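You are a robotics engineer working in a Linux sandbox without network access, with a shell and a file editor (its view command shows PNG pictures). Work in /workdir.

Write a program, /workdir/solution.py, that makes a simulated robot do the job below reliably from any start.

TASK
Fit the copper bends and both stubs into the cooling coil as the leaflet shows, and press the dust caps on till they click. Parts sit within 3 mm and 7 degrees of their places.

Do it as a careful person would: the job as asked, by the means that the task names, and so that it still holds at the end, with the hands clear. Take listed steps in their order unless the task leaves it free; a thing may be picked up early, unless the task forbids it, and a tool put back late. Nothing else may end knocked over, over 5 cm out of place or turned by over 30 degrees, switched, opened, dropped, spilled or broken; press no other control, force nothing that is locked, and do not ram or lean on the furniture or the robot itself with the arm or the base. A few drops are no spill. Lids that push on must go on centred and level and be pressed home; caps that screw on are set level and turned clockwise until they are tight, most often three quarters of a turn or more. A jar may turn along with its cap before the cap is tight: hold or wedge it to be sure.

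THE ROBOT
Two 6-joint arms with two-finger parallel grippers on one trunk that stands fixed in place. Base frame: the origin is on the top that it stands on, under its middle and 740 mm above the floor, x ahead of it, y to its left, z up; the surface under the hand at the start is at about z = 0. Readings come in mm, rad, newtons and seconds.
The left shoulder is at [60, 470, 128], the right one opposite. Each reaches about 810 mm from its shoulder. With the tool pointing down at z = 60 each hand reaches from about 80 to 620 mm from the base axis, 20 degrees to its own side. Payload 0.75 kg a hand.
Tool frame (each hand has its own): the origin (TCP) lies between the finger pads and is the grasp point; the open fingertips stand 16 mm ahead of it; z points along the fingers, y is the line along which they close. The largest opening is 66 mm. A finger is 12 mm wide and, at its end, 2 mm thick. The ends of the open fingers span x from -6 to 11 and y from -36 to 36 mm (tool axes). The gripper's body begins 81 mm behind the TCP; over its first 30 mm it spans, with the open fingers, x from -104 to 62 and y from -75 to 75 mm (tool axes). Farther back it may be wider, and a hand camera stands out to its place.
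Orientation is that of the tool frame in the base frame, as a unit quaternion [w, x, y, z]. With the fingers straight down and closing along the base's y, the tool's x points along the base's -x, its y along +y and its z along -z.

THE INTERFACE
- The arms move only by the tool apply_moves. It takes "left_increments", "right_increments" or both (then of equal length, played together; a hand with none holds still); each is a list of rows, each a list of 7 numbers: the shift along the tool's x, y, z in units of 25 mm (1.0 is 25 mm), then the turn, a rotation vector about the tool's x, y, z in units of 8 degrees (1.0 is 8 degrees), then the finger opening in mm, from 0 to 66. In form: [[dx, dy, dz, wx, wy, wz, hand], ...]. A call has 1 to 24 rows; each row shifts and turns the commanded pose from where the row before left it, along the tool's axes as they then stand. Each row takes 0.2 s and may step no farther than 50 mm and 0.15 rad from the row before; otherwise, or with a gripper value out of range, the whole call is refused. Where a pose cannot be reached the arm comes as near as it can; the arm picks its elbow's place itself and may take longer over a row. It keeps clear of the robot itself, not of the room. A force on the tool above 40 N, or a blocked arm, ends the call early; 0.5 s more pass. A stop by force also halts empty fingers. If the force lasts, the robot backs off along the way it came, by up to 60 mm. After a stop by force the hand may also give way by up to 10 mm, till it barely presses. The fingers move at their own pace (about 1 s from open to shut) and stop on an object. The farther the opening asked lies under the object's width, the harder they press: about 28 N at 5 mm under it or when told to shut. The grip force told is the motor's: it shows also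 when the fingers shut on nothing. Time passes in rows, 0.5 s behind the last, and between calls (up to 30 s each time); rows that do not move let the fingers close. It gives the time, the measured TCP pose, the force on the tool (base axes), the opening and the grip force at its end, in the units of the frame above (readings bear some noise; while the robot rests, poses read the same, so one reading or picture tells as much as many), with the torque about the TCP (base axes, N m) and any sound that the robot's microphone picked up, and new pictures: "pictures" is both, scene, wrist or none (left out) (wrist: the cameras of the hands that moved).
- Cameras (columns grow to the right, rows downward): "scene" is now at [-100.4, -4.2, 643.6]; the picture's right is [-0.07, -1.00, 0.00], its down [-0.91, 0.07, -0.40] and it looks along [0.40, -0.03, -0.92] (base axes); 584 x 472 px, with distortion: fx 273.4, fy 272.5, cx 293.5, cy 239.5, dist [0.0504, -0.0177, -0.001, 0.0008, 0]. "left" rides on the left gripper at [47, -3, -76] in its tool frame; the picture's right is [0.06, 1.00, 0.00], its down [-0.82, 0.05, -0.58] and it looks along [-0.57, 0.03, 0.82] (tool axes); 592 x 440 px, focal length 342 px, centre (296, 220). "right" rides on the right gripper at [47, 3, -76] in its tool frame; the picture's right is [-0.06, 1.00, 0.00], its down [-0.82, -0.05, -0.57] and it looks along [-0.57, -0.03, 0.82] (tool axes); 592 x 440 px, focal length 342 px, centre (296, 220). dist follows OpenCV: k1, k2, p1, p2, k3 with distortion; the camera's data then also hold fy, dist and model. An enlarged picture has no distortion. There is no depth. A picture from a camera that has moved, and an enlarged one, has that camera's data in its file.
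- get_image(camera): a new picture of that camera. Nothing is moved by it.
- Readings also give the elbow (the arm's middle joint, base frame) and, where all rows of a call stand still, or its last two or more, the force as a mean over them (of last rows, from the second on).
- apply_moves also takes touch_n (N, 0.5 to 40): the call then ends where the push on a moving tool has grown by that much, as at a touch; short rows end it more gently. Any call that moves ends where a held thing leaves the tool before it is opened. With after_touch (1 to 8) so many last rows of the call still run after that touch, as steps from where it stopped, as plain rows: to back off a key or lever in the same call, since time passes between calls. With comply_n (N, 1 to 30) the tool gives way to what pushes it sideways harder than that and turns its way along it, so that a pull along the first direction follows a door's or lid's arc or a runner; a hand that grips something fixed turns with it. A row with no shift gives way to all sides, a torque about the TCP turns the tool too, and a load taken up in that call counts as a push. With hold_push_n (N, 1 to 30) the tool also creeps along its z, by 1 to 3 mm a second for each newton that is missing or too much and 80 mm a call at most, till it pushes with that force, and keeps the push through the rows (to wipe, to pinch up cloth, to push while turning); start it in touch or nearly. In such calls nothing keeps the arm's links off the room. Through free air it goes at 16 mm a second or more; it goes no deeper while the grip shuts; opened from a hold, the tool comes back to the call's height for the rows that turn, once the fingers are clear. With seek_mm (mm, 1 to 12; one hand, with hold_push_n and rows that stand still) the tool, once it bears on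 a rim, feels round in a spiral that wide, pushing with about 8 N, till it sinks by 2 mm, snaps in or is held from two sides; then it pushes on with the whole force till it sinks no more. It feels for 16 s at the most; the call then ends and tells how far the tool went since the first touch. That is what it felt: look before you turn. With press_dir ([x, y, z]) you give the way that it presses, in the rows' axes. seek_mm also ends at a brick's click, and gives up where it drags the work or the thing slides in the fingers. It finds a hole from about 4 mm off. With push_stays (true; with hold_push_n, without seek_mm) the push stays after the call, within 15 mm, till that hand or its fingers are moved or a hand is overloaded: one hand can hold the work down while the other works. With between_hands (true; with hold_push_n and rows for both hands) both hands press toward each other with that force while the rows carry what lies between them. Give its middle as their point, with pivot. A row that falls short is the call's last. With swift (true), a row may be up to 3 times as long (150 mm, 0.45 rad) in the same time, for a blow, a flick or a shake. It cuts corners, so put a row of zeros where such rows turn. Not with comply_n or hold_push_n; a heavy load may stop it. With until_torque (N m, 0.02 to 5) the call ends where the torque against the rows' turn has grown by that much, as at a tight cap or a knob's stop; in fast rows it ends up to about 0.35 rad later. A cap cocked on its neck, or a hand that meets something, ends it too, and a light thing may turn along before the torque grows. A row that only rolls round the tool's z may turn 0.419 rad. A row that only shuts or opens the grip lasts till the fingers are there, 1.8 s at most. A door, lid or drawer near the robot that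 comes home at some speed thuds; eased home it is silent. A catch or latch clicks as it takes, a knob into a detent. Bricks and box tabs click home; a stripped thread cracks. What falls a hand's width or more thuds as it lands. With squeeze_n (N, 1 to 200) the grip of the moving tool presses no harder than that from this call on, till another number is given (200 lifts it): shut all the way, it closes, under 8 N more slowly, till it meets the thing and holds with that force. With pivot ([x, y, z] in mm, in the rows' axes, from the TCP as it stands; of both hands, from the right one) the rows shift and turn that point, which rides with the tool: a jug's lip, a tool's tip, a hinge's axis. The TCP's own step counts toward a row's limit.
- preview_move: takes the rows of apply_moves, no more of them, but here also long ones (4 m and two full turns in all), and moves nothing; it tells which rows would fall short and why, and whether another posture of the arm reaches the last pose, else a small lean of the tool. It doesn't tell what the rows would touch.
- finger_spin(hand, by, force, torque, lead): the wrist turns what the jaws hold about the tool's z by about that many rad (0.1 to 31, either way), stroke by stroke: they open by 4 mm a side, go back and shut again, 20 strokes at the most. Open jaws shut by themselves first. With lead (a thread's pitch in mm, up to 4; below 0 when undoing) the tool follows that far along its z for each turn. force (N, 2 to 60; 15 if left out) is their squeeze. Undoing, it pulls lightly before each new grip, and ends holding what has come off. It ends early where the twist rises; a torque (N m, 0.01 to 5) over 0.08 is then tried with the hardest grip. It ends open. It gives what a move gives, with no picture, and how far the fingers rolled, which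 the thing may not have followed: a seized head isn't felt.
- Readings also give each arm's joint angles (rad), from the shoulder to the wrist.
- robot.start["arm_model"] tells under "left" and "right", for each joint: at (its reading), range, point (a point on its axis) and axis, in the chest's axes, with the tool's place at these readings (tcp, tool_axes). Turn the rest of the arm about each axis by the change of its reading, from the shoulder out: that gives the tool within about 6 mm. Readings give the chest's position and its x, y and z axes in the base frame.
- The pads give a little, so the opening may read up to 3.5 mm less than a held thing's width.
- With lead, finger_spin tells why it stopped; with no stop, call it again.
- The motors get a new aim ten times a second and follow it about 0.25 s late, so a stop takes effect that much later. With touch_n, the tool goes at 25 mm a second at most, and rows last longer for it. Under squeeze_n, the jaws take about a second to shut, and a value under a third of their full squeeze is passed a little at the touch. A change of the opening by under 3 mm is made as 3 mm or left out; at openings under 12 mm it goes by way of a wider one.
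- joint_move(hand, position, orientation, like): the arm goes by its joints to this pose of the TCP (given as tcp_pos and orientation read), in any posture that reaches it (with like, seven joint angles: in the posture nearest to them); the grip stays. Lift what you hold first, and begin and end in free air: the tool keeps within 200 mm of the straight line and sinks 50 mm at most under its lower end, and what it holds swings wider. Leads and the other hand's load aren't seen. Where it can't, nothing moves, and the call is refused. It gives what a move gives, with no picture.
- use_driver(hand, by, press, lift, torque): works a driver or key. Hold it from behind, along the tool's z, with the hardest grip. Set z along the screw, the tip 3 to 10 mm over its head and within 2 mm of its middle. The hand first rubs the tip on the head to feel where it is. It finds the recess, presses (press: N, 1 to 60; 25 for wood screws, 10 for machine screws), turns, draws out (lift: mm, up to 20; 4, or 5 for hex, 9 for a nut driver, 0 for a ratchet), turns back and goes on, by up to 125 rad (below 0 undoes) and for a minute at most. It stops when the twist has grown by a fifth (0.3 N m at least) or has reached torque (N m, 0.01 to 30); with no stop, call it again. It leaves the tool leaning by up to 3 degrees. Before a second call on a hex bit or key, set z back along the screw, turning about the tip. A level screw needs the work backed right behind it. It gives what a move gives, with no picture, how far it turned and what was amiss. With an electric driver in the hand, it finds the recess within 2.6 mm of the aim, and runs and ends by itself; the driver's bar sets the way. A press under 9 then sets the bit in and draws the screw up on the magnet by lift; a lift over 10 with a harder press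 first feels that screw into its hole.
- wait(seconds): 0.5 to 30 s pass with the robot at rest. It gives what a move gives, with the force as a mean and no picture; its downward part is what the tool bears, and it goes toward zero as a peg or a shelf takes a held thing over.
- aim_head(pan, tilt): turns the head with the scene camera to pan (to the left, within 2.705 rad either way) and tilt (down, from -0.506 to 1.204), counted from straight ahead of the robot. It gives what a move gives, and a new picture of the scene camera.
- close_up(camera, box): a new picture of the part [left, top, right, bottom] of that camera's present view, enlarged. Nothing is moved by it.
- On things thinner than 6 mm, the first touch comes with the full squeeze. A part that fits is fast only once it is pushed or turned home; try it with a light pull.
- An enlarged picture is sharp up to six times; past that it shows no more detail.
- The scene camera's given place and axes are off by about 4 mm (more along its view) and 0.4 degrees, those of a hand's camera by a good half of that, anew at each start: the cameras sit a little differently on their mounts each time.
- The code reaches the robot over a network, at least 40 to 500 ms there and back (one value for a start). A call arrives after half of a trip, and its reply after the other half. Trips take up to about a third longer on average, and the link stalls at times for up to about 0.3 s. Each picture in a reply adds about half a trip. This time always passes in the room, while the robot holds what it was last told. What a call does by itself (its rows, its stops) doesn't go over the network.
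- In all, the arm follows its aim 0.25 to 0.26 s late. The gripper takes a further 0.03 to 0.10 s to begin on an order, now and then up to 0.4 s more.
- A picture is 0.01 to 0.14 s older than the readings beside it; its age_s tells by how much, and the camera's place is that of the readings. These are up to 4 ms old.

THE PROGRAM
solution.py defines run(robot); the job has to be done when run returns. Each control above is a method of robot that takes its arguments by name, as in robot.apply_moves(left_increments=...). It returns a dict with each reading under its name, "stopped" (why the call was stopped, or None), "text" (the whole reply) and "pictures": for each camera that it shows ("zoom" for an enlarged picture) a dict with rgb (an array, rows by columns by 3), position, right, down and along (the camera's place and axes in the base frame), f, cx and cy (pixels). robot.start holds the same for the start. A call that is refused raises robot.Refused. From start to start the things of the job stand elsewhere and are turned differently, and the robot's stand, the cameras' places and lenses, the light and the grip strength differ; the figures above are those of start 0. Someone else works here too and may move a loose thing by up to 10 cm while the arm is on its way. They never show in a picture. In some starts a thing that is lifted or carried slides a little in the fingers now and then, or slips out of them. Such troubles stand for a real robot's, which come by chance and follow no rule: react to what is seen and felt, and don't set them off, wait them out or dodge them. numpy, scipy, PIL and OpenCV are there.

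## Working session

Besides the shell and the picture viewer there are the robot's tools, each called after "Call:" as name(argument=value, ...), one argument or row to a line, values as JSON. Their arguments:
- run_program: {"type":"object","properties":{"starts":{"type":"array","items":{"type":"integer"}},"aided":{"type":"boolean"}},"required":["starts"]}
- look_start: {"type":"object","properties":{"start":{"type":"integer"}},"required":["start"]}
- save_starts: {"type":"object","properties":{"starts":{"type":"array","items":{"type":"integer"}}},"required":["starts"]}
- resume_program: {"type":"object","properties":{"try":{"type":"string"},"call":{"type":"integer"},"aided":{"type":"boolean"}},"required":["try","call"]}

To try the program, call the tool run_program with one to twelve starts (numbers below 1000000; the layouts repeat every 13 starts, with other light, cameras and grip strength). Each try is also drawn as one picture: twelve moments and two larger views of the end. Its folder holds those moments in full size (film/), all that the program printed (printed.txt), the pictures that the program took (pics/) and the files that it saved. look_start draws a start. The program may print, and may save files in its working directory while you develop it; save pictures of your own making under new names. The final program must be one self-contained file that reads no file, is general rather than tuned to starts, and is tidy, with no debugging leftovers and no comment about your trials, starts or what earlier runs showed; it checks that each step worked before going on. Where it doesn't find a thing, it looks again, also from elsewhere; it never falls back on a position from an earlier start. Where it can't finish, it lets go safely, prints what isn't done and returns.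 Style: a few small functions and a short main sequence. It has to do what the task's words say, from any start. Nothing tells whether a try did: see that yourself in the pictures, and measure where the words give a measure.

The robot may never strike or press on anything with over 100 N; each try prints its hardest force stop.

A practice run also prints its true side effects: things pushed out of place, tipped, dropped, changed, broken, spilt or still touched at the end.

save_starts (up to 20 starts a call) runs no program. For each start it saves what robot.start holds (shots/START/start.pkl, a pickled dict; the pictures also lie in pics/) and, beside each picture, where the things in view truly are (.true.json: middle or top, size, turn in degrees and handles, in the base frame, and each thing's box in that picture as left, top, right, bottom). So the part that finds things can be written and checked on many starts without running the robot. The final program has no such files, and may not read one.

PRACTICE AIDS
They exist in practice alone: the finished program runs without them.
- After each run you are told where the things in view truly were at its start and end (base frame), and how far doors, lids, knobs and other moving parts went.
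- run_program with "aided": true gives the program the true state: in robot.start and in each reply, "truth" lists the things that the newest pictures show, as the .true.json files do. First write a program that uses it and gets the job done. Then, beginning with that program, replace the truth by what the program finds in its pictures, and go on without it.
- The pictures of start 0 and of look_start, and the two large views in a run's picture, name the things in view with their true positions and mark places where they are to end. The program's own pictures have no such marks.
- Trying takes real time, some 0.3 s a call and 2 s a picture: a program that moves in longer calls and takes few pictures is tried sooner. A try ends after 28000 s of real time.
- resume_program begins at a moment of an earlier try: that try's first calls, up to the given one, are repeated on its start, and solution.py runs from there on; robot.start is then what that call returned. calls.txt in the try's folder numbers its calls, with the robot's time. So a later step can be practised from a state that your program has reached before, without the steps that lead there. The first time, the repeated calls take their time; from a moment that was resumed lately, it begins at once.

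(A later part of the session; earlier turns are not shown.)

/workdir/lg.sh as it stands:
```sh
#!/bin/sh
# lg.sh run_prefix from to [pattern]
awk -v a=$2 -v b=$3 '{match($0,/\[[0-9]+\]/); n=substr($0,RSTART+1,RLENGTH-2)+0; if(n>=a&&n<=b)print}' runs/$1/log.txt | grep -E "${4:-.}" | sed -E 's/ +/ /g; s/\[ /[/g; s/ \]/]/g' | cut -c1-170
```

```bash
cd /workdir && ls && wc -l src/*.py solution.py && ./lg.sh 025_start43 345 410
```

```text
bd.py
bd2.py
bias.py
build.sh
d1.py
d2.py
d3.py
d4.py
dev.py
e1.py
e2.py
e3.py
e4.py
e5.py
e6.py
ed.py
ev.sh
fm.py
fm2.py
h0.py
hv.py
ih_data.py
ih_eval.py
j1.py
j2.py
j3.py
k0.py
lg.sh
lint.py
log.txt
mont.py
mv.py
ov.py
p1.py
p2.py
p3.py
p4.py
p5.py
p6.py
pics
runs
s1.py
s2.py
s3.py
s4.py
s5.py
shots
sm.py
sol.py
solution.py
src
start0
t1.py
t10.py
t11.py
t2.py
t20.py
t21.py
t22.py
t23.py
t24.py
t25.py
t3.py
t4.py
t5.py
t6.py
t7.py
t8.py
t9.py
tmp
u1.py
u2.py
u3.py
u4.py
u5.py
v0.py
x_1.py
x_2.py
x_body.py
x_drop.py
x_full.py
x_mosaic.py
x_slip.py
x_stub.py
   271 src/a_geometry.py
   222 src/b_vision.py
   253 src/c_arm.py
   220 src/d_bench.py
   375 src/e_hand.py
   147 src/f_job.py
  1488 solution.py
  2976 total
[345] identify wide bend [217. -153. 10.] 0.77 [221. -153. 8.] tilt 91 ('wide coil b', [219.0, -151.0, 6.0], 90)
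[345] identify blue cap [217. -153. 10.] 0.00 [226. -121. 30.] tilt 163 ('wide coil b', [219.0, -151.0, 6.0], 90)
[346] travel right 1 calls, to [301. -499. 300.] miss [6.62 1.36 -2.05] q [-0.13 -0.39 1.72 0. 1.81 -0.13]
[348] travel left 2 calls, to [328. 102. 207.] miss [2.36 1.06 -1.06] q [1.1 0.59 0.85 -0.44 2.05 -0.97]
[349] set_opening 66 -> 66.0
[350] spot coil [224.74 71.43 0. -0. -0. -90.18] [('red ca', 489, -194, 0), ('inlet ', 367, -239, 0), ('outlet', 387, -60, 0), ('wide b', 195, -164, 8), ('blue c', 323, -
[352] travel left 2 calls, to [298. 493. 301.] miss [4.16 -1.35 2.33] q [-0.13 -0.39 1.72 -0. 1.81 -0.13]
[352] PICK right wide bend [195. -164. 8.] up -0.0 cost 14.0 width 12.7 cpu 63
 [353] travel right 1 calls, to [258. -184. 64.] miss [2.73 -3.96 7.7] q [0.68 0.07 2.24 0.78 0.83 1.39]
 [354] set_opening 32.7 -> 32.7
 [355] sight wide bend 0.85 at [198.31 -163.6 8.5] moved [3.73 -0.06 0.44] [-0.28 -0.57 0.47]
 [356] settle 1 calls, miss [-1.56 -2.17 -1.61] [-0.11 -0.49 1.05]
 [357] sight wide bend 0.90 at [198.3 -163.95 8.35] moved [-0.02 -0.35 -0.15] [-1.15 -0.18 -0.28]
 [359] settle 2 calls, miss [2.27 0.71 3.33] [-0.51 -0.11 -0.43]
 [360] sight wide bend 0.84 at [198.09 -164. 8.52] moved [-0.21 -0.05 0.17] [-0.73 0.23 -0.48]
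 [362] settle 2 calls, miss [0.23 -0.3 1.13] [0.34 -0.09 0.08]
 [363] set_opening 0 -> 14.9
[363] pick RAISED Trouble('the fingers did not close on the wide bend')
[364] set_opening 34.9 -> 34.0
[365] travel right 1 calls, to [303. -495. 300.] miss [9.19 5. -1.85] q [-0.13 -0.39 1.72 0. 1.81 -0.13]
[375] spot coil [224.74 71.43 0. -0. -0. -90.18] [('red ca', 489, -194, 0), ('inlet ', 367, -239, 0), ('outlet', 387, -60, 0)] missing ['wide bend', 'blue cap'] leads [[2
[377] travel right 2 calls, to [275. -194. 139.] miss [0.55 0.28 7.91] q [1.02 0.03 1.88 -0.2 1.25 -1.43]
[378] set_opening 66 -> 66.0
[380] travel right 1 calls, to [244. -214. 132.] miss [0.9 2.16 0.57] q [1.04 -0.03 1.95 -0.16 1.32 -0.82]
[381] set_opening 66 -> 66.0
[383] travel right 1 calls, to [174. -196. 132.] miss [1.47 -0.1 0.86] q [1.16 -0.05 1.97 0.02 1.36 0.45]
[384] set_opening 66 -> 66.0
[385] identify wide bend [223. -155. 10.] 0.75 [227. -155. 8.] tilt 89 ('wide coil b', [225.0, -152.0, 6.0], 90)
[385] identify blue cap [223. -155. 10.] 0.00 [226. -119. 21.] tilt 153 ('wide coil b', [225.0, -152.0, 6.0], 90)
[386] travel right 1 calls, to [301. -500. 302.] miss [6.68 0.26 -0.36] q [-0.13 -0.39 1.72 0. 1.81 -0.13]
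[388] travel left 2 calls, to [329. 103. 206.] miss [3.45 1.72 -2.49] q [1.1 0.59 0.85 -0.44 2.05 -0.97]
[389] set_opening 66 -> 66.0
[390] spot coil [224.74 71.43 0. -0. -0. -90.18] [('red ca', 489, -194, 0), ('inlet ', 367, -239, 0), ('outlet', 387, -60, 0), ('wide b', 202, -168, 8), ('blue c', 324, -
[392] travel left 2 calls, to [298. 493. 299.] miss [4.04 -1.87 0.21] q [-0.13 -0.39 1.72 -0. 1.81 -0.13]
[392] PICK right wide bend [202. -168. 8.] up 0.0 cost 14.0 width 12.7 cpu 83
 [393] travel right 1 calls, to [265. -182. 65.] miss [1.68 -3.12 7.57] q [0.66 0.12 2.19 0.76 0.9 1.3]
 [394] set_opening 32.7 -> 33.0
 [395] sight wide bend 0.87 at [205.21 -167.67 9.26] moved [3.45 0.2 1.59] [1.72 0.57 0.07]
 [397] settle 2 calls, miss [-0.09 0.23 2.86] [-0.33 -0.02 0.12]
 [398] sight wide bend 0.88 at [205.04 -167.68 8.95] moved [-0.17 -0.01 -0.31] [0.89 -0.04 -0.26]
 [399] settle 1 calls, miss [0.02 -2.08 0.71] [-0.19 -0.25 0.05]
 [400] sight wide bend 0.83 at [205.19 -168.33 8.81] moved [0.15 -0.65 -0.14] [0.94 0.23 -0.17]
 [408] STOPPED stopped in row 2 (right hand): the force on the tool passed its limit at 40 N (the readings are from after the stop); the commanded pose is now the measure
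 [408] settle RAISED Trouble('the right arm was stopped: stopped in row 2 (right hand): the force on the tool passed its limit at 40 N (the readings are from after the st
[408] pick RAISED Trouble('the right arm was stopped: stopped in row 2 (right hand): the force on the tool passed its limit at 40 N (the readings are from after the stop)
[410] travel right 2 calls, to [292. -495. 296.] miss [-2.15 4.78 -6.62] q [-0.13 -0.39 1.72 0. 1.81 -0.13]
```

```bash
cd /workdir && cat src/e_hand.py src/f_job.py
```

```text
# ---------------------------------------------------------------- what one hand can do

HOVER = 40      # how far above a grip or a seat the straight way down begins
GAPE = 20       # how much wider than a part the fingers open
SHORT = 3       # how far above its place a part may have to be let go
TRIALS = [(0, 0), (0, 0), (1, 0), (-1, 0), (0, 0), (0, 1), (0, -1), (2, 0), (-2, 0)]    # sideways, if a part catches


def backed(tool, height):
    """A tool's pose, drawn back along the fingers till it is that much higher."""
    return tool @ frame((0, 0, height / min(tool[2, 2], -0.5)))


def wrist_roll(joints):
    return joints[5]


class Hand(Arm):
    """An arm that knows the bench."""

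    def __init__(self, robot, name, bench):
        super().__init__(robot, name)
        self.bench, self.chance = bench, np.random.default_rng(0)
        self.home = self.solve(pointing_down((290, 500 * self.side, 300), np.pi))

    # -- getting about

    def climb(self, joints, height):
        """Two stops on the way up to a height: straight up as far as that goes, then by the shoulder."""
        tool = self.tool_at(joints)
        for rise in np.arange(15, height - tool[2, 3] + 15, 15):
            higher = self.solve(raised(tool, rise), 0.05)
            if higher is None:
                break
            joints = higher
        top = joints.copy()
        while self.tool_at(top)[2, 3] < height and top[1] > joints[1] - 0.6:
            top[1] -= 0.03
        return joints, top

    def leeway(self, stops):
        """By how much a way keeps its distance, which may be less at its ends, and its smallest gap."""
        way = np.vstack([np.linspace(a, b, int(abs(b - a).max() / 0.06) + 2) for a, b in zip(stops, stops[1:])])
        balls = np.array([self.balls(joints, self.opening) for joints in way])
        if self.part:
            load = [moved(self.tool_at(joints) @ self.in_hand, self.part.kind.balls) for joints in way]
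            balls = np.hstack([balls, load])
        gaps = np.array([self.bench.clearance(b) for b in balls])
        allowed = [gaps[end] - 3 + 0.2 * norm((balls - balls[end])[..., :2], axis=2).mean(1) for end in (0, -1)]
        return (gaps - np.clip(np.min(allowed, 0), None, 25)).min(), gaps.min()

    def travel(self, goal):
        """Go up, across and down to these joints, by the lowest way that is clear."""
        ways = []
        for height in (0, 130, 180, 210, 240, 280, 330, 400):
            stops = [self.joints, *self.climb(self.joints, height), *self.climb(goal, height)[::-1], goal]
            ways.append((stops, self.leeway(stops)[0]))
            if ways[-1][1] > 0:
                break
        stops, leeway = best(ways)
        if leeway < -12:
            raise Trouble(f"there is no clear way for the {self.name} arm")
        for leg, (start, stop) in enumerate(zip(stops, stops[1:])):
            if np.allclose(start, stop):
                continue
            if leg in (0, 4):
                self.glide(self.tool_at(stop), 14)
            else:
                self.swing(stop)

    def park(self):
        if self.bench.coil is None:
            self.swing(self.climb(self.joints, 300)[1])
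            self.swing(self.home)
        elif abs(self.joints - self.home).max() > 0.1:
            self.travel(self.home)

    # -- looking

    def vantage(self, point, distance, yaw, lean):
        """The joints for looking at a point from well clear of everything, or None."""
        camera = pointing_down(point, yaw, lean) @ frame(turn=twist(self.mount)[3:]) @ frame((0, 0, -distance))
        joints = self.solve(camera @ inv(self.mount))
        return joints if joints is not None and self.bench.clearance(self.balls(joints, 66)) > 45 else None

    def overlooks(self, point, distance, pitch):
        """The joints for clear looks down at a point, from all the sides that the arm reaches."""
        def is_clear(joints):
            ray = np.linspace(point, self.camera_at(joints, self.errors)[:3, 3], 30)[4:]
            return self.bench.clearance(np.c_[ray, np.full(len(ray), 10)], self.bench.parts) > 0

        stops = [self.vantage(point, distance, yaw, (0, pitch, 0)) for yaw in np.arange(0, 6.28, 0.3)]
        return sorted((joints for joints in stops if joints is not None and is_clear(joints)), key=wrist_roll)

    def scan(self, point):
        """Look for missing parts round a point. Returns places that need a closer look, or None if out of reach."""
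        stops = self.overlooks(point, 300, 0.5) or self.overlooks(point, 300, 0.1)
        if not stops:
            return None
        self.travel(min(stops, key=lambda joints: abs(wrist_roll(joints))))
        self.set_opening(66)
        return self.bench.spot(self.hide_hand(self.view().balanced()))

    def examine(self, place):
        """Look at a place from three sides for a missing part that lies anyhow. Tells whether the arm got there."""
        stops = self.overlooks(place, 230, 0.15) or self.overlooks(place, 280, 0.4)
        if len(stops) < 4:
            return False
        views = []
        for side in (1, 3.5, 6):
            self.travel(stops[int(len(stops) * (side + self.chance.uniform(-0.5, 0.5)) / 7)])
            self.set_opening(66)
            views.append(self.hide_hand(self.view(np.array([place]), 70).balanced()))
        kinds = dict.fromkeys(self.bench.missing())
        kind, pose, support = best((kind, *self.bench.identify(views, kind, place)) for kind in kinds)
        if support > 0.6:
            self.bench.parts.append(Part(kind, pose))
        return True

    def calibrate(self):
        """Look at the coil from many sides, and learn the arm's errors from where it appears."""
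        knows_mount = self.find_mount()
        tries = self.chance.uniform((-150, 170, -np.pi, -0.3, -0.3), (150, 260, np.pi, 0.3, 0.3), (400, 5))
        stops = (self.vantage(moved(self.bench.coil, (x, 0, SOCKET_TOP)), distance, yaw, (roll, pitch, 0))
                 for x, distance, yaw, roll, pitch in tries)
        stops = sorted(islice((joints for joints in stops if joints is not None), 10), key=wrist_roll)
        pictures, sightings = [], []
        for joints in stops:
            self.travel(joints)
            knows_mount = knows_mount or self.find_mount()
            pictures.append((self.joints, self.hide_hand(self.view())))
        for span, turns in ((60, np.linspace(-0.12, 0.12, 7)), (25, (-0.03, 0, 0.03)), (6, [0])):
            sightings = []
            for joints, view in pictures:
                view.pose = self.camera_at(joints, self.errors)
                pivot = frame(view.point_at(view.centre, SOCKET_TOP))
                guesses = [pivot @ spin(turn) @ inv(pivot) @ self.bench.coil for turn in turns]
                seen, support = seek(view, COIL, guesses, span, (20, 20, 20, 0.08, 0.08, 0.08))
                if support > 0.6:
                    sightings.append((joints, self.bench.coil @ inv(seen) @ view.pose))
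            agreeing = self.learn_errors(sightings) if sightings else 0
        if agreeing < 6:
            raise Trouble(f"the {self.name} hand does not make out the coil")

    def sight_coil(self, near):
        """The small shift from where the coil is known to be to where this hand sees it."""
        view = self.hide_hand(self.view())
        for part in self.bench.parts:
            view.hide(whole(part.look), part.pose, 5)
        seen, support = fit(view, COIL, self.bench.coil, (2, 2, 2, 0.005, 0.005, 0.005), frame(near), (14, 8, 5, 3, 3))
        if support < 0.5 and view.project(near)[1] > 0:
            raise Trouble("the sockets are not where they should be")
        return seen @ inv(self.bench.coil) if support > 0.5 else np.eye(4)

    def view_of(self, kind, pose, margin):
        """A close-up of a part with so many mm round it."""
        view = self.view(moved(pose, kind.balls[:, :3]), 12 + margin)
        view.hide(fingers(FINGER_HULL, self.opening), self.tool)
        return view

    def sight(self, part, within):
        """Bring a resting part's pose up to date. From afar, a cap that is upside down looks upright."""
        view = self.view_of(part.kind, part.pose, within)
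        guesses = [frame(part.pose[:3, 3], (0, 0, turn)) @ frame(-part.pose[:3, 3]) @ part.pose
                   for turn in (0, -0.35, 0.35)]
        span, tilt = within * view.scale(part.pose[:3, 3]), 0.003 if part.pose[2, 2] > 0.9997 else 0.03
        pose, support = seek(view, part.look, guesses, span, (5, 5, 1.5, tilt, tilt, 0.2))
        if part.kind.is_cap:
            flipped = pose @ frame((0, 0, part.kind.height), (np.pi, 0, 0))
            support *= seek(view, part.look, [flipped], span, ON_A_TOP)[1] < support + 0.03
        if support < 0.6:
            raise Trouble(f"the {part.kind.name} is not as it was seen")
        part.pose = pose

    def inspect(self):
        """See how the part sits in the fingers."""
        kind, tool, before = self.part.kind, self.tool, self.tool @ self.in_hand
        view = self.view_of(kind, before, 8)

        def refined(guess):
            return fit(view, kind.look, before, (3, 0.3, 3, 0.02, 0.02, 0.01), tool, (8, 5, 3, 3), guess)

        def slipped(drop, turn=(0, 0, 0)):
            return slide(view, kind.look, tool @ frame((0, 0, drop), turn) @ self.in_hand, 6 * view.scale(tool[:3, 3]))

        turns = [(0.07, 0, 0), (-0.07, 0, 0), *grid([0], (0.1, -0.1, 0.2, -0.2, 0.35, -0.35), [0])]
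        pose, support = best([refined(before)] + [refined(slipped(drop)[0]) for drop in (-3, 0, 3, 7)])
        askew, more_support = refined(best(slipped(drop, turn) for drop in (-3, 0, 4) for turn in turns)[0])
        if more_support > support + 0.05:
            pose, support = askew, more_support
        if support < 0.4:
            raise Trouble(f"the {kind.name} is askew in the fingers")
        self.in_hand = inv(tool) @ pose

    # -- choosing a grip

    def effort(self, tool, opening, ignore, spare):
        """How awkward it is to come down to a pose; infinite where it can't be done."""
        stops, lean = [], np.arccos(np.clip(-tool[2, 2], -1, 1))
        if lean > 1:
            return np.inf
        for pose in (tool, raised(tool, HOVER), backed(tool, HOVER), raised(tool, HOVER / 2)):
            stops.append(self.solve(pose, spare))
            if stops[-1] is None:
                return np.inf
        gap = self.bench.clearance(np.vstack([self.balls(joints, opening) for joints in stops]), ignore)
        strain = 0.05 * stops[0][5] ** 2 + 2 * max(0, 1.1 - stops[0][2]) + 10 * max(0, lean - 0.5) ** 2
        return strain + 20 / gap if gap > 1 else np.inf

    def easiest(self, kind, pose, hold, opening, ignore=(), spare=0.12):
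        """Of the turns that leave a part as it is, the one that is easiest with this hold, and its effort."""
        return min(((turn, self.effort(pose @ turn @ hold, opening, ignore, spare)) for turn in kind.spins),
                   key=lambda choice: choice[1])

    def plan(self, part, seat):
        """The best way to take a part to a seat, as (effort, grip), or (inf, None)."""
        lowest, chosen = np.inf, None
        for grip in sorted(part.kind.grips, key=lambda grip: grip.cost):
            if grip.cost + 1.5 > lowest:
                break
            opening = min(66, grip.width + GAPE)
            turn, effort = self.easiest(part.kind, part.pose, grip.tool, opening, [part])
            if grip.cost + effort < lowest:
                effort += grip.cost + self.easiest(part.kind, seat, grip.tool, opening, [part])[1]
                if effort < lowest:
                    lowest, chosen = effort, Grip(turn @ grip.tool, grip.width, grip.cost)
        return lowest, chosen

    # -- handling

    def approach(self, part, grip):
        self.travel(self.solve(backed(part.pose @ grip.tool, HOVER)))
        self.set_opening(grip.width + GAPE)
        self.clicked = False

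    def pick(self, part, grip):
        hold = grip.tool
        self.approach(part, grip)
        for within, height, tolerance in ((14, 20, 3), (4, 0, 3), (2, 0, 0.7)):
            before = part.pose
            self.sight(part, within)
            if part.kind.is_round:
                hold = spin(-twist(inv(before) @ part.pose)[5]) @ hold
            self.settle(backed(part.pose @ hold, height), tolerance)
        self.in_hand = frame((inv(self.tool) @ part.pose @ hold)[:3, 3] * (1, 0, 1)) @ inv(hold)
        self.set_opening(0)
        if not -4.5 < self.opening - grip.width < 2:
            raise Trouble(f"the fingers did not close on the {part.kind.name}")
        self.part = part
        self.bench.parts.remove(part)
        gripped = self.tool
        self.glide(raised(gripped, 14), 1.5)
        self.glide(raised(gripped, HOVER), 6)
        self.inspect()

    def turn_for(self, pose):
        """The easiest turn in which the part, as it is held, can be let go at a pose; or None."""
        hold, opening = inv(self.in_hand), self.opening + GAPE / 2
        turn, effort = self.easiest(self.part.kind, raised(pose, SHORT), hold, opening, spare=0.04)
        return turn if effort < np.inf else None

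    def carry(self, pose):
        """Bring the part over a pose; returns the turn of it that was chosen."""
        turn = self.turn_for(pose)
        if turn is None:
            raise Trouble(f"the {self.part.kind.name} can't be put there as it is held")
        self.travel(self.solve(raised(pose @ turn, SHORT + HOVER) @ inv(self.in_hand), 0))
        return turn

    def hold_at(self, pose, within):
        self.settle(pose @ inv(self.in_hand), within, self.in_hand[:3, 3])

    def height_over(self, pose):
        return (self.tool @ self.in_hand - pose)[2, 3]

    def sight_fitted(self, part):
        """Where this hand sees a fitted part, and where that part's seat."""
        seat = self.sight_coil(part.pose[:3, 3]) @ part.pose
        view = self.hide_hand(self.view_of(part.kind, seat, 8))
        if part.kind.is_cap:
            guesses = [slide(view, part.look, seat, 10 * view.scale(seat[:3, 3]))[0]]
            slack = (3, 3, 2, 0.04, 0.04, 0.01)
        else:
            turns = (0, -0.35, 0.35) if part.kind is INLET else [0]
            guesses = [raised(seat, height) @ spin(turn) for height in (0, 3, 6, 10) for turn in turns]
            slack = (0.4, 0.4, 4, 0.03, 0.03, 0.3 if part.kind.is_round else 0.01)
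        seen, support = best(fit(view, part.look, seat, slack, start=guess) for guess in guesses)
        if support < 0.5:
            raise Trouble(f"the {part.kind.name} is not in its place")
        return seen, seat

    def sight_seat(self, seat):
        """Where this hand sees the seat: in the sockets, or for a cap on its stub."""
        if not self.part.kind.is_cap:
            return self.sight_coil(seat[:3, 3]) @ seat
        stub = min(self.bench.parts, key=lambda part: norm((part.pose - seat)[:2, 3]))
        return frame((self.sight_fitted(stub)[0] @ inv(stub.pose) @ seat - seat)[:3, 3]) @ seat

    def lower(self, target, depth):
        """Lower the part in short steps, so that it never presses hard. Tells whether it has gone well in."""
        self.dip(self.height_over(target) - depth + 4)
        for _ in range(4):
            height = self.height_over(target)
            if height < 1:
                break
            self.glide(raised(target, max(height - 6, -2)) @ inv(self.in_hand), 1.2, free=False)
            if self.height_over(target) > height - 1:
                break
        self.relax()
        return self.height_over(target) < depth - 5.5

    def insert(self, seat):
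        part = self.part
        depth = CAP_DEPTH if part.kind.is_cap else SOCKET_TOP - SOCKET_FLOOR
        seat = seat @ self.carry(seat)
        for offset in TRIALS:
            for height, tolerance in ((10, 3), (4.5, 0.5)):
                self.inspect()
                target = frame((*self.tool[:2, :2] @ offset, 0)) @ self.sight_seat(seat)
                self.hold_at(raised(target, depth + height), tolerance)
            if self.lower(target, depth):
                self.let_go(seat)
                return self.press_home(part)
            self.glide(raised(self.tool, depth + 10 - self.height_over(target)), 2)
        raise Trouble(f"the {part.kind.name} does not go in")

    def press_home(self, part):
        """See that a part is in its place. Till it is, and till a cap has clicked, press on it."""
        for most in (30, 36, 0) if part.kind.is_cap else (9, 15, 0):
            top, place = (moved(pose, (0, 0, part.kind.height)) for pose in self.sight_fitted(part))
            if norm(top - place) < 2.5 and (self.clicked or not part.kind.is_cap or not most):
                part.fitted = True
                return
            if most:
                self.press(part, top, place, most)
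        raise Trouble(f"the {part.kind.name} does not go home")

    def press(self, part, top, place, most):
        """Set the shut fingertips on a part's top, and press it to its place."""
        above, opening = self.tool, self.opening
        tip = (3.7 - 5 * np.clip(20 * above[2, 0], -1, 1), 0, 15.4)
        touching, home = (frame(point - moved(above, tip)) @ above for point in (top, place))
        self.set_opening(0)
        self.settle(raised(touching, 4), 0.8, tip)
        self.glide(raised(touching, -3), 1.2, free=False)
        try:
            self.push(home, tip, most)
        finally:
            part.fitted = part.kind.is_cap and self.clicked
        self.glide(above)
        self.set_opening(opening)

    def set_down(self, spot):
        spot = spot @ self.carry(spot)
        with suppress(Trouble):
            self.inspect()
        self.hold_at(raised(spot, 4), 1.5)
        self.dip(self.height_over(spot) + 3)
        self.relax()
        self.let_go(frame((self.tool @ self.in_hand - spot)[:3, 3] * (1, 1, 0)) @ spot)

    def put_away(self, spots):
        """Stand the part on one of these spots; failing that, put it down there with the fingers upright."""
        reach = max(17, *moved(self.in_hand, np.vstack(self.part.kind.shape))[:, 2])
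        tools = [pointing_down(moved(spot, (0, 0, reach)), bearing(self.shoulder - spot[:3, 3])) for spot in spots]
        poses = spots + [tool @ self.in_hand for tool in tools]
        self.set_down(next((pose for pose in poses if self.turn_for(pose) is not None), poses[0]))

    def let_go(self, pose):
        self.set_opening(self.opening + GAPE)
        self.part.pose = pose
        self.bench.parts.append(self.part)
        self.part = None
        self.glide(backed(self.tool, HOVER - 5), 5)

# ---------------------------------------------------------------- the job

class Job:
    def __init__(self, robot):
        self.robot, self.bench = robot, Bench()
        self.hands = [Hand(robot, name, self.bench) for name in ("left", "right")]
        self.is_calibrated = False
        self.last_tried = np.zeros(3)

    def use(self, hand):
        """Only one hand is over the bench at a time."""
        for other in self.hands:
            if other is not hand:
                other.park()
        return hand

    def clear_hands(self):
        """Put whatever is held on the bench, and park both hands."""
        for hand in self.hands:
            if hand.part:
                hand.put_away(self.free_spots([hand]))
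            elif hand.asked_opening == 0:
                hand.set_opening(hand.opening + GAPE)
            hand.park()

    def survey(self, pan):
        self.clear_hands()
        return self.bench.survey(plan_view(self.robot, pan))

    def take_stock(self, pan):
        """Find everything. The arms' calibration counts once the coil has stood still through it."""
        places = self.survey(pan)
        if not self.is_calibrated:
            coil = self.bench.coil
            for hand in self.hands:
                self.use(hand).calibrate()
            places = self.survey(pan)
            if self.bench.coil is not coil:
                raise Trouble("the coil has been moved")
            self.is_calibrated = True
        self.look_around(places)

    def nearest(self, point):
        return sorted(self.hands, key=lambda hand: norm(hand.shoulder - point))

    def leads(self, places):
        """Places that need a closer look: what the head saw, and what the hands see, first behind the coil."""
        coil = self.bench.coil
        behind = moved(coil, grid((0, 140, -140), [100 * np.sign(coil[0, 1])], [0]))
        for point in [*behind, *grid((120, 330, 520), (-330, -110, 110, 330), [0])]:
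            yield from places
            scans = (self.use(hand).scan(point) for hand in self.nearest(point) if self.bench.missing())
            places = next((seen for seen in scans if seen is not None), [])
        yield from places

    def look_around(self, places):
        """Search with the hands for the parts that the head hasn't made out."""
        fruitless = []
        for place in self.leads(places):
            missing = self.bench.missing()
            if missing and all(norm(place - other) > 30 for other in fruitless):
                any(self.use(hand).examine(place) for hand in self.nearest(place))
                if self.bench.missing() == missing:
                    fruitless.append(np.array(place))

    def candidates(self, kind, seat):
        """The loose parts of a kind; first any that fell, then the one that lies among them as this seat does."""
        parts = sorted((part for part in self.bench.parts if part.kind is kind and not part.fitted),
                       key=lambda part: (inv(self.bench.coil) @ part.pose)[0, 3])
        rank = sum(other is kind and (inv(seat) @ pose)[0, 3] < -1 for other, pose in self.bench.open_steps())
        return sorted(parts, key=lambda part: (abs(part.pose[2, 3] - BLOCK_FLOOR) < 3, abs(parts.index(part) - rank)))

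    def free_spots(self, hands):
        """Clear places on the bench, the best for these hands first."""
        def fault(point):
            gap = self.bench.clearance(np.array([(*point[:2], z, 0) for z in (20, 60, 100)]))
            return max(abs(norm((point - hand.shoulder)[:2]) - 350) for hand in hands) + 4000 / max(gap - 15, 1)

        spots = []
        for point in sorted(grid(range(60, 460, 20), range(-300, 301, 20), [0]), key=fault):
            if len(spots) < 6 and all(norm(point - spot) > 50 for spot in spots):
                spots.append(point)
        return [frame(spot) for spot in spots]

    def ways(self, part, seat):
        """Ways to go on with a part, as (effort, hand, grip, spot).

        It goes straight to its seat, or is stood on the bench, or, failing both, is laid where it can be stood up.
        """
        ways = [(effort, hand, grip, None) for hand in self.hands for effort, grip in [hand.plan(part, seat)]]
        if min(way[0] for way in ways) > 4.5:
            for giver, taker in product(self.hands, repeat=2):
                for spot in self.free_spots([giver, taker]):
                    effort, grip = giver.plan(part, spot)
                    if grip:
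                        onward = taker.plan(Part(part.kind, spot), seat)[0]
                        ways.append((0.6 * (effort + onward) + 1, giver, grip, spot))
        if min(way[0] for way in ways) == np.inf:
            for hand, quarters in product(self.hands, range(4)):
                for upright in self.free_spots([hand]):
                    spot = upright @ spin(quarters * np.pi / 2) @ part.kind.lying
                    effort, grip = hand.plan(part, spot)
                    if grip:
                        ways.append((effort + hand.plan(Part(part.kind, spot), upright)[0], hand, grip, spot))
        return ways

    def advance(self, kind, seat):
        """Fit a part, or else stand it where a hand can take it on more easily. Tells whether it is fitted."""
        for part in self.candidates(kind, seat):
            effort, hand, grip, spot = min(self.ways(part, seat), key=lambda way: way[0])
            self.last_tried = part.pose[:3, 3]
            if effort < np.inf:
                if norm((part.pose - seat)[:3, 3]) < 6 and part.pose[2, 2] > 0.997:
                    with suppress(Trouble):
                        self.use(hand).approach(part, grip)
                        hand.press_home(part)
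                    if part.fitted:
                        return True
                self.use(hand).pick(part, grip)
                if spot is None:
                    hand.insert(seat)
                else:
                    hand.set_down(spot)
                return spot is None
        raise Trouble(f"no {kind.name} is found within reach")

    def fit_all(self):
        for kind, seat in self.bench.open_steps():
            if not any(self.advance(kind, seat) for _ in range(6)):
                raise Trouble(f"the {kind.name} can't be brought to its place")


def run(robot):
    job, setbacks = Job(robot), Counter()
    while job.bench.steps_done() < len(STEPS) and setbacks[job.bench.steps_done()] < 9:
        try:
            job.take_stock(pan=0.0 if job.bench.coil is not None else 0.4 * np.sin(2 * setbacks[0]))
            job.fit_all()
        except (Trouble, robot.Refused) as trouble:
            print(f"Looking again, because {trouble}.")
            setbacks[job.bench.steps_done()] += 1
            job.bench.doubts = [] if setbacks[job.bench.steps_done()] % 2 else [job.last_tried]
    with suppress(Trouble, robot.Refused):
        job.clear_hands()
    left = [kind.name for kind, _ in STEPS[job.bench.steps_done():]]
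    print("Not fitted: " + ", ".join(left) if left else "All parts are fitted.")
```

```bash
cd /workdir && cat src/a_geometry.py
```

```text
"""Fit the bends, the stubs and the dust caps to the cooling coil, in the leaflet's order.

Things are found by laying the outlines of their shapes on the edges in a picture. The head
camera surveys the bench; each arm learns its joint errors by looking at the coil; the hand
cameras then guide every grip and every insertion. Lengths are in mm, angles in rad, and
poses are 4 x 4 matrices in the base frame.
"""
from collections import Counter
from contextlib import suppress
from copy import deepcopy
from dataclasses import dataclass
from itertools import islice, product

import cv2
import numpy as np
from numpy.linalg import inv, norm
from scipy.spatial.distance import cdist
from scipy.spatial.transform import Rotation


class Trouble(Exception):
    """A step did not work out."""


# ---------------------------------------------------------------- geometry

def frame(shift=(0, 0, 0), turn=(0, 0, 0)):
    pose = np.eye(4)
    pose[:3, :3] = cv2.Rodrigues(np.array(turn, float))[0]
    pose[:3, 3] = shift
    return pose


def spin(yaw):
    return frame(turn=(0, 0, yaw))


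def raised(pose, height):
    return frame((0, 0, height)) @ pose


def pointing_down(place, yaw, lean=(0, 0, 0)):
    """A pose with z down and x towards yaw, then turned by lean."""
    return frame(place, (0, 0, yaw)) @ frame(turn=(np.pi, 0, 0)) @ frame(turn=lean)


def bearing(vector):
    return np.arctan2(vector[1], vector[0])


def eased(steps):
    """Shares of a way, up to 1, that begin and end gently."""
    return (1 - np.cos(np.linspace(0, np.pi, int(steps) + 2)[1:])) / 2


def twist(pose):
    """The shift and the rotation vector of a pose, as six numbers."""
    return np.r_[pose[:3, 3], Rotation.from_matrix(pose[:3, :3]).as_rotvec()]


def moved(pose, points):
    """Points, or balls (x, y, z, radius), carried by a pose."""
    points = np.array(points, float)
    points[..., :3] = points[..., :3] @ pose[:3, :3].T + pose[:3, 3]
    return points


def distances(points, balls):
    """How far each point is from the nearest ball."""
    return (cdist(points, balls[:, :3]) - balls[:, 3]).min(1)


def grid(*axes):
    return np.array(list(product(*axes)), float)


def ring(radius, z, corners=24):
    angle = np.arange(corners) * 2 * np.pi / corners
    return np.c_[radius * np.cos(angle), radius * np.sin(angle), np.full(corners, z)]


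def joined(rings):
    """A shape, that is a list of convex point sets, that runs through the rings."""
    return [np.vstack(pair) for pair in zip(rings, rings[1:])]


def turned(*profile):
    return joined([ring(radius, z) for radius, z in profile])


# ---------------------------------------------------------------- what things look like
# A look is a list of (shape, tint), the foremost first. A tint is a measure of colour that
# is higher inside the shape than around it.

def whole(look):
    return [piece for shape, _ in look for piece in shape]


def ruddy(rgb):
    return np.log((rgb[..., 0] + 12) / (rgb[..., 1] + 12))


def cool(rgb):
    return np.log((rgb[..., 2] + 12) / (rgb[..., 1] + 12))


def warm(rgb):
    return ruddy(rgb) - 0.7 * cool(rgb)


def coppery(rgb):
    return ruddy(rgb) - 0.4 * np.log(rgb[..., 1] + 12)


def brassy(rgb):
    return -coppery(rgb)


def slaty(rgb):
    return np.log(rgb[..., 2] + 12) - 1.5 * np.log(rgb[..., 0] + 12)


def pale(rgb):
    return np.log(rgb.min(-1) + 12)


def dark(rgb):
    return -np.log(rgb.sum(-1) + 30)


def is_red(rgb):
    return (ruddy(rgb) > 0.25) & (ruddy(rgb) + cool(rgb) > 0.2)


def is_blue(rgb):
    return (cool(rgb) > 0.1) & (cool(rgb) - ruddy(rgb) > 0.22)


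def is_brown(rgb):
    return (ruddy(rgb) > 0.02) & (warm(rgb) > 0.09) & ~is_red(rgb)


def is_white(rgb):
    return (ruddy(rgb) + cool(rgb) > -0.07) & (abs(warm(rgb)) < 0.1) & (rgb.min(-1) > 130)


TUBE = 6.35
PLATE_TOP, SOCKET_FLOOR, SOCKET_TOP = 100, 112, 123
BLOCK_FLOOR, BLOCK_TOP = 8, 19
CAP_DEPTH = 12

# The coil's x runs along the rows, away from the marked end; its y points to the blue row.
RED_ROW = grid((np.arange(8) - 3.75) * 38, [-22], [0])
BLUE_ROW = RED_ROW + (19, 44, 0)
SOCKET = turned((TUBE, PLATE_TOP), (TUBE, 108), (7.4, 111), (7.4, 121), (8.4, SOCKET_TOP))
PLATE = joined([grid([x], (-46, 46), [PLATE_TOP]) for x in np.linspace(-170.8, 170.8, 9)])
COIL = [([piece + at for at in [*RED_ROW, *BLUE_ROW] for piece in SOCKET], warm),
        ([ring(16, PLATE_TOP) + RED_ROW[0]], warm),
        ([ring(16, PLATE_TOP) + BLUE_ROW[0]], cool),
        (PLATE, pale)]
BLOCK = [([grid((-42, 42), (-90, 90), (0, BLOCK_TOP))], warm)]
BLOCK_SLOTS = [frame((0, y, BLOCK_FLOOR)) for y in (-69, -23, 23, 69)]
LEAFLET = [(joined([grid([0], (-210, 210), [5]), grid([148], (-210, 210), [265])]), pale)]
COLLAR = [np.vstack([ring(7.2, 12.4), ring(7.6, 13.2), ring(7.2, 14)])]
FOOT = turned((5.6, 0), (TUBE, 0.8), (TUBE, 12.8))

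FINGER_END = [np.vstack([grid((-1.3, 8.65), (0, 1.8), [15.4]), grid((-9, 10.5), [0], [-30.6]),
                         [(19.75, 14.55, -30.6), (-18, 22, -30.6)]])]
FINGER_HULL = [np.vstack([grid((-2.3, 9.7), (-0.5, 2.5), [16.5]), grid((-14, 14), [-1], [-58]),
                          [(29, 16, -45), (29, 3, -53), (-24, 16, -46)]]),
               np.array([(34.5, 3, -53), (34.5, 21, -53), (27, 26, -61), (15, 26, -65), (15, 3, -65)])]


def fingers(shape, opening):
    return [(piece + (0, opening / 2, 0)) * (1, side, 1) for piece in shape for side in (1, -1)]


@dataclass(eq=False)
class Grip:
    tool: np.ndarray    # the tool's pose in the part's frame
    width: float
    cost: float


@dataclass(eq=False)
class Kind:
    """A sort of part. Its origin is the middle of its foot, and z points up when it is fitted."""
    name: str
    look: list
    colour: object
    height: float
    balls: np.ndarray   # its bulk
    grips: list
    lying: np.ndarray   # its pose on its side
    is_round: bool = True
    is_cap: bool = False

    @property
    def shape(self):
        return whole(self.look)

    @property
    def spins(self):
        """The turns about z after which it fits as before."""
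        return [spin(yaw) for yaw in np.arange(0, 6.28, np.pi / 12 if self.is_round else np.pi)]


def grips(place, width, depths, cost=0.0):
    """Grips across y at a place of the part. A slight lean gives the camera the best view; fallen parts need more."""
    return [Grip(place @ pointing_down((0, 0, 0), 0, (0, np.radians(lean), 0)) @ frame((-3, 0, depth - 15.4)),
                 width, cost + min(((lean + 12) / 14) ** 2, 5) + (depths[0] - depth) / 2)
            for lean in (-12, 0, -25, 15, -40, 40, -55, 55, -90, 90, -135, 135) for depth in depths]


def lying(middle, height):
    return frame((0, 0, height), (np.pi / 2, 0, 0)) @ frame((0, 0, -middle))


def bend(name, span):
    def both(leg):
        return [piece + (x, 0, 0) for x in (-span / 2, span / 2) for piece in leg]

    arch = [frame((0, 0, 26), (0, -a, 0)) @ frame((span / 2, 0, 0)) for a in np.linspace(0, np.pi, 15)]
    tube = joined([moved(at, ring(TUBE, 0)) for at in arch]) + both(turned((TUBE, 13.6), (TUBE, 26)))
    look = [(tube, coppery), (both(COLLAR), brassy), (both(FOOT), coppery)]
    balls = np.vstack([grid((-span / 2, span / 2), [0], (6, 16), [7]), [(*at[:3, 3], 7) for at in arch[::2]]])
    holds = grips(frame(arch[7][:3, 3]), 2 * TUBE, [12])
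    for place, cost in ((frame((span / 2, 0, 22)), 5), (arch[4], 7), (arch[7], 7)):
        holds += grips(place @ spin(np.pi / 2), 2 * TUBE, [6, 2], cost)
    return Kind(name, look, is_brown, 26 + span / 2 + TUBE, balls, holds, lying(26, TUBE), is_round=False)


def cap(name, radius, tint, colour):
    body = turned((radius + 0.4, 0), (radius + 0.4, 2.5), (radius, 3.5), (radius, 15.4), (radius - 1.6, 17))
    look = [([ring(radius - 1.6, 17)], pale), ([ring(radius - 2.5, 0)], dark), (body, tint)]
    return Kind(name, look, colour, 17, grid([0], [0], [8.5], [radius + 1]),
                grips(frame((0, 0, 9.5)), 2 * radius, [6.5, 5, 3]), lying(8.5, radius + 0.2), is_cap=True)


NARROW = bend("narrow bend", 38)
WIDE = bend("wide bend", norm(BLUE_ROW[7] - RED_ROW[7]))
INLET = Kind("inlet stub",
             [([ring(5.2, 72)], slaty), (turned((TUBE, 48), (TUBE, 71.2), (5.6, 72)), coppery),
              (joined([ring(11, 28, 6), ring(11, 48, 6)]), warm), (turned((TUBE, 13.6), (TUBE, 28)), coppery),
              (COLLAR, brassy), (FOOT, coppery)],
             is_brown, 72, np.vstack([grid([0], [0], (6, 16, 26, 56, 66), [7.5]), grid([0], [0], (33, 43), [12])]),
             grips(frame((0, 0, 61)), 2 * TUBE, [8, 5]), lying(36, 9.5))
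OUTLET = Kind("outlet stub",
              [([ring(8.3, 62)], slaty),
               (turned((TUBE, 13.6), (TUBE, 20), (9.52, 28), (9.52, 61.2), (8.7, 62)), coppery),
               (COLLAR, brassy), (FOOT, coppery)],
              is_brown, 62, np.vstack([grid([0], [0], (6, 16), [7.5]), grid([0], [0], (30, 42, 54), [11])]),
              grips(frame((0, 0, 49)), 19.05, [10, 5]), lying(31, 9.52))
RED_CAP = cap("red cap", 9.0, warm, is_red)
BLUE_CAP = cap("blue cap", 12.17, cool, is_blue)


def across(first, second):
    return frame((first + second) / 2 + (0, 0, SOCKET_FLOOR), (0, 0, bearing(second - first)))


# The leaflet's steps: each part, and its seat in the coil's frame.
STEPS = [(NARROW, across(row[i], row[i + 1])) for row in (BLUE_ROW, RED_ROW) for i in (1, 3, 5)] + [
    (WIDE, across(RED_ROW[7], BLUE_ROW[7])),
    (INLET, raised(frame(RED_ROW[0]), SOCKET_FLOOR)),
    (OUTLET, raised(frame(BLUE_ROW[0]), SOCKET_FLOOR)),
    (RED_CAP, raised(frame(RED_ROW[0]), SOCKET_FLOOR + INLET.height - CAP_DEPTH)),
    (BLUE_CAP, raised(frame(BLUE_ROW[0]), SOCKET_FLOOR + OUTLET.height - CAP_DEPTH))]
KIT = Counter(kind for kind, _ in STEPS)
```

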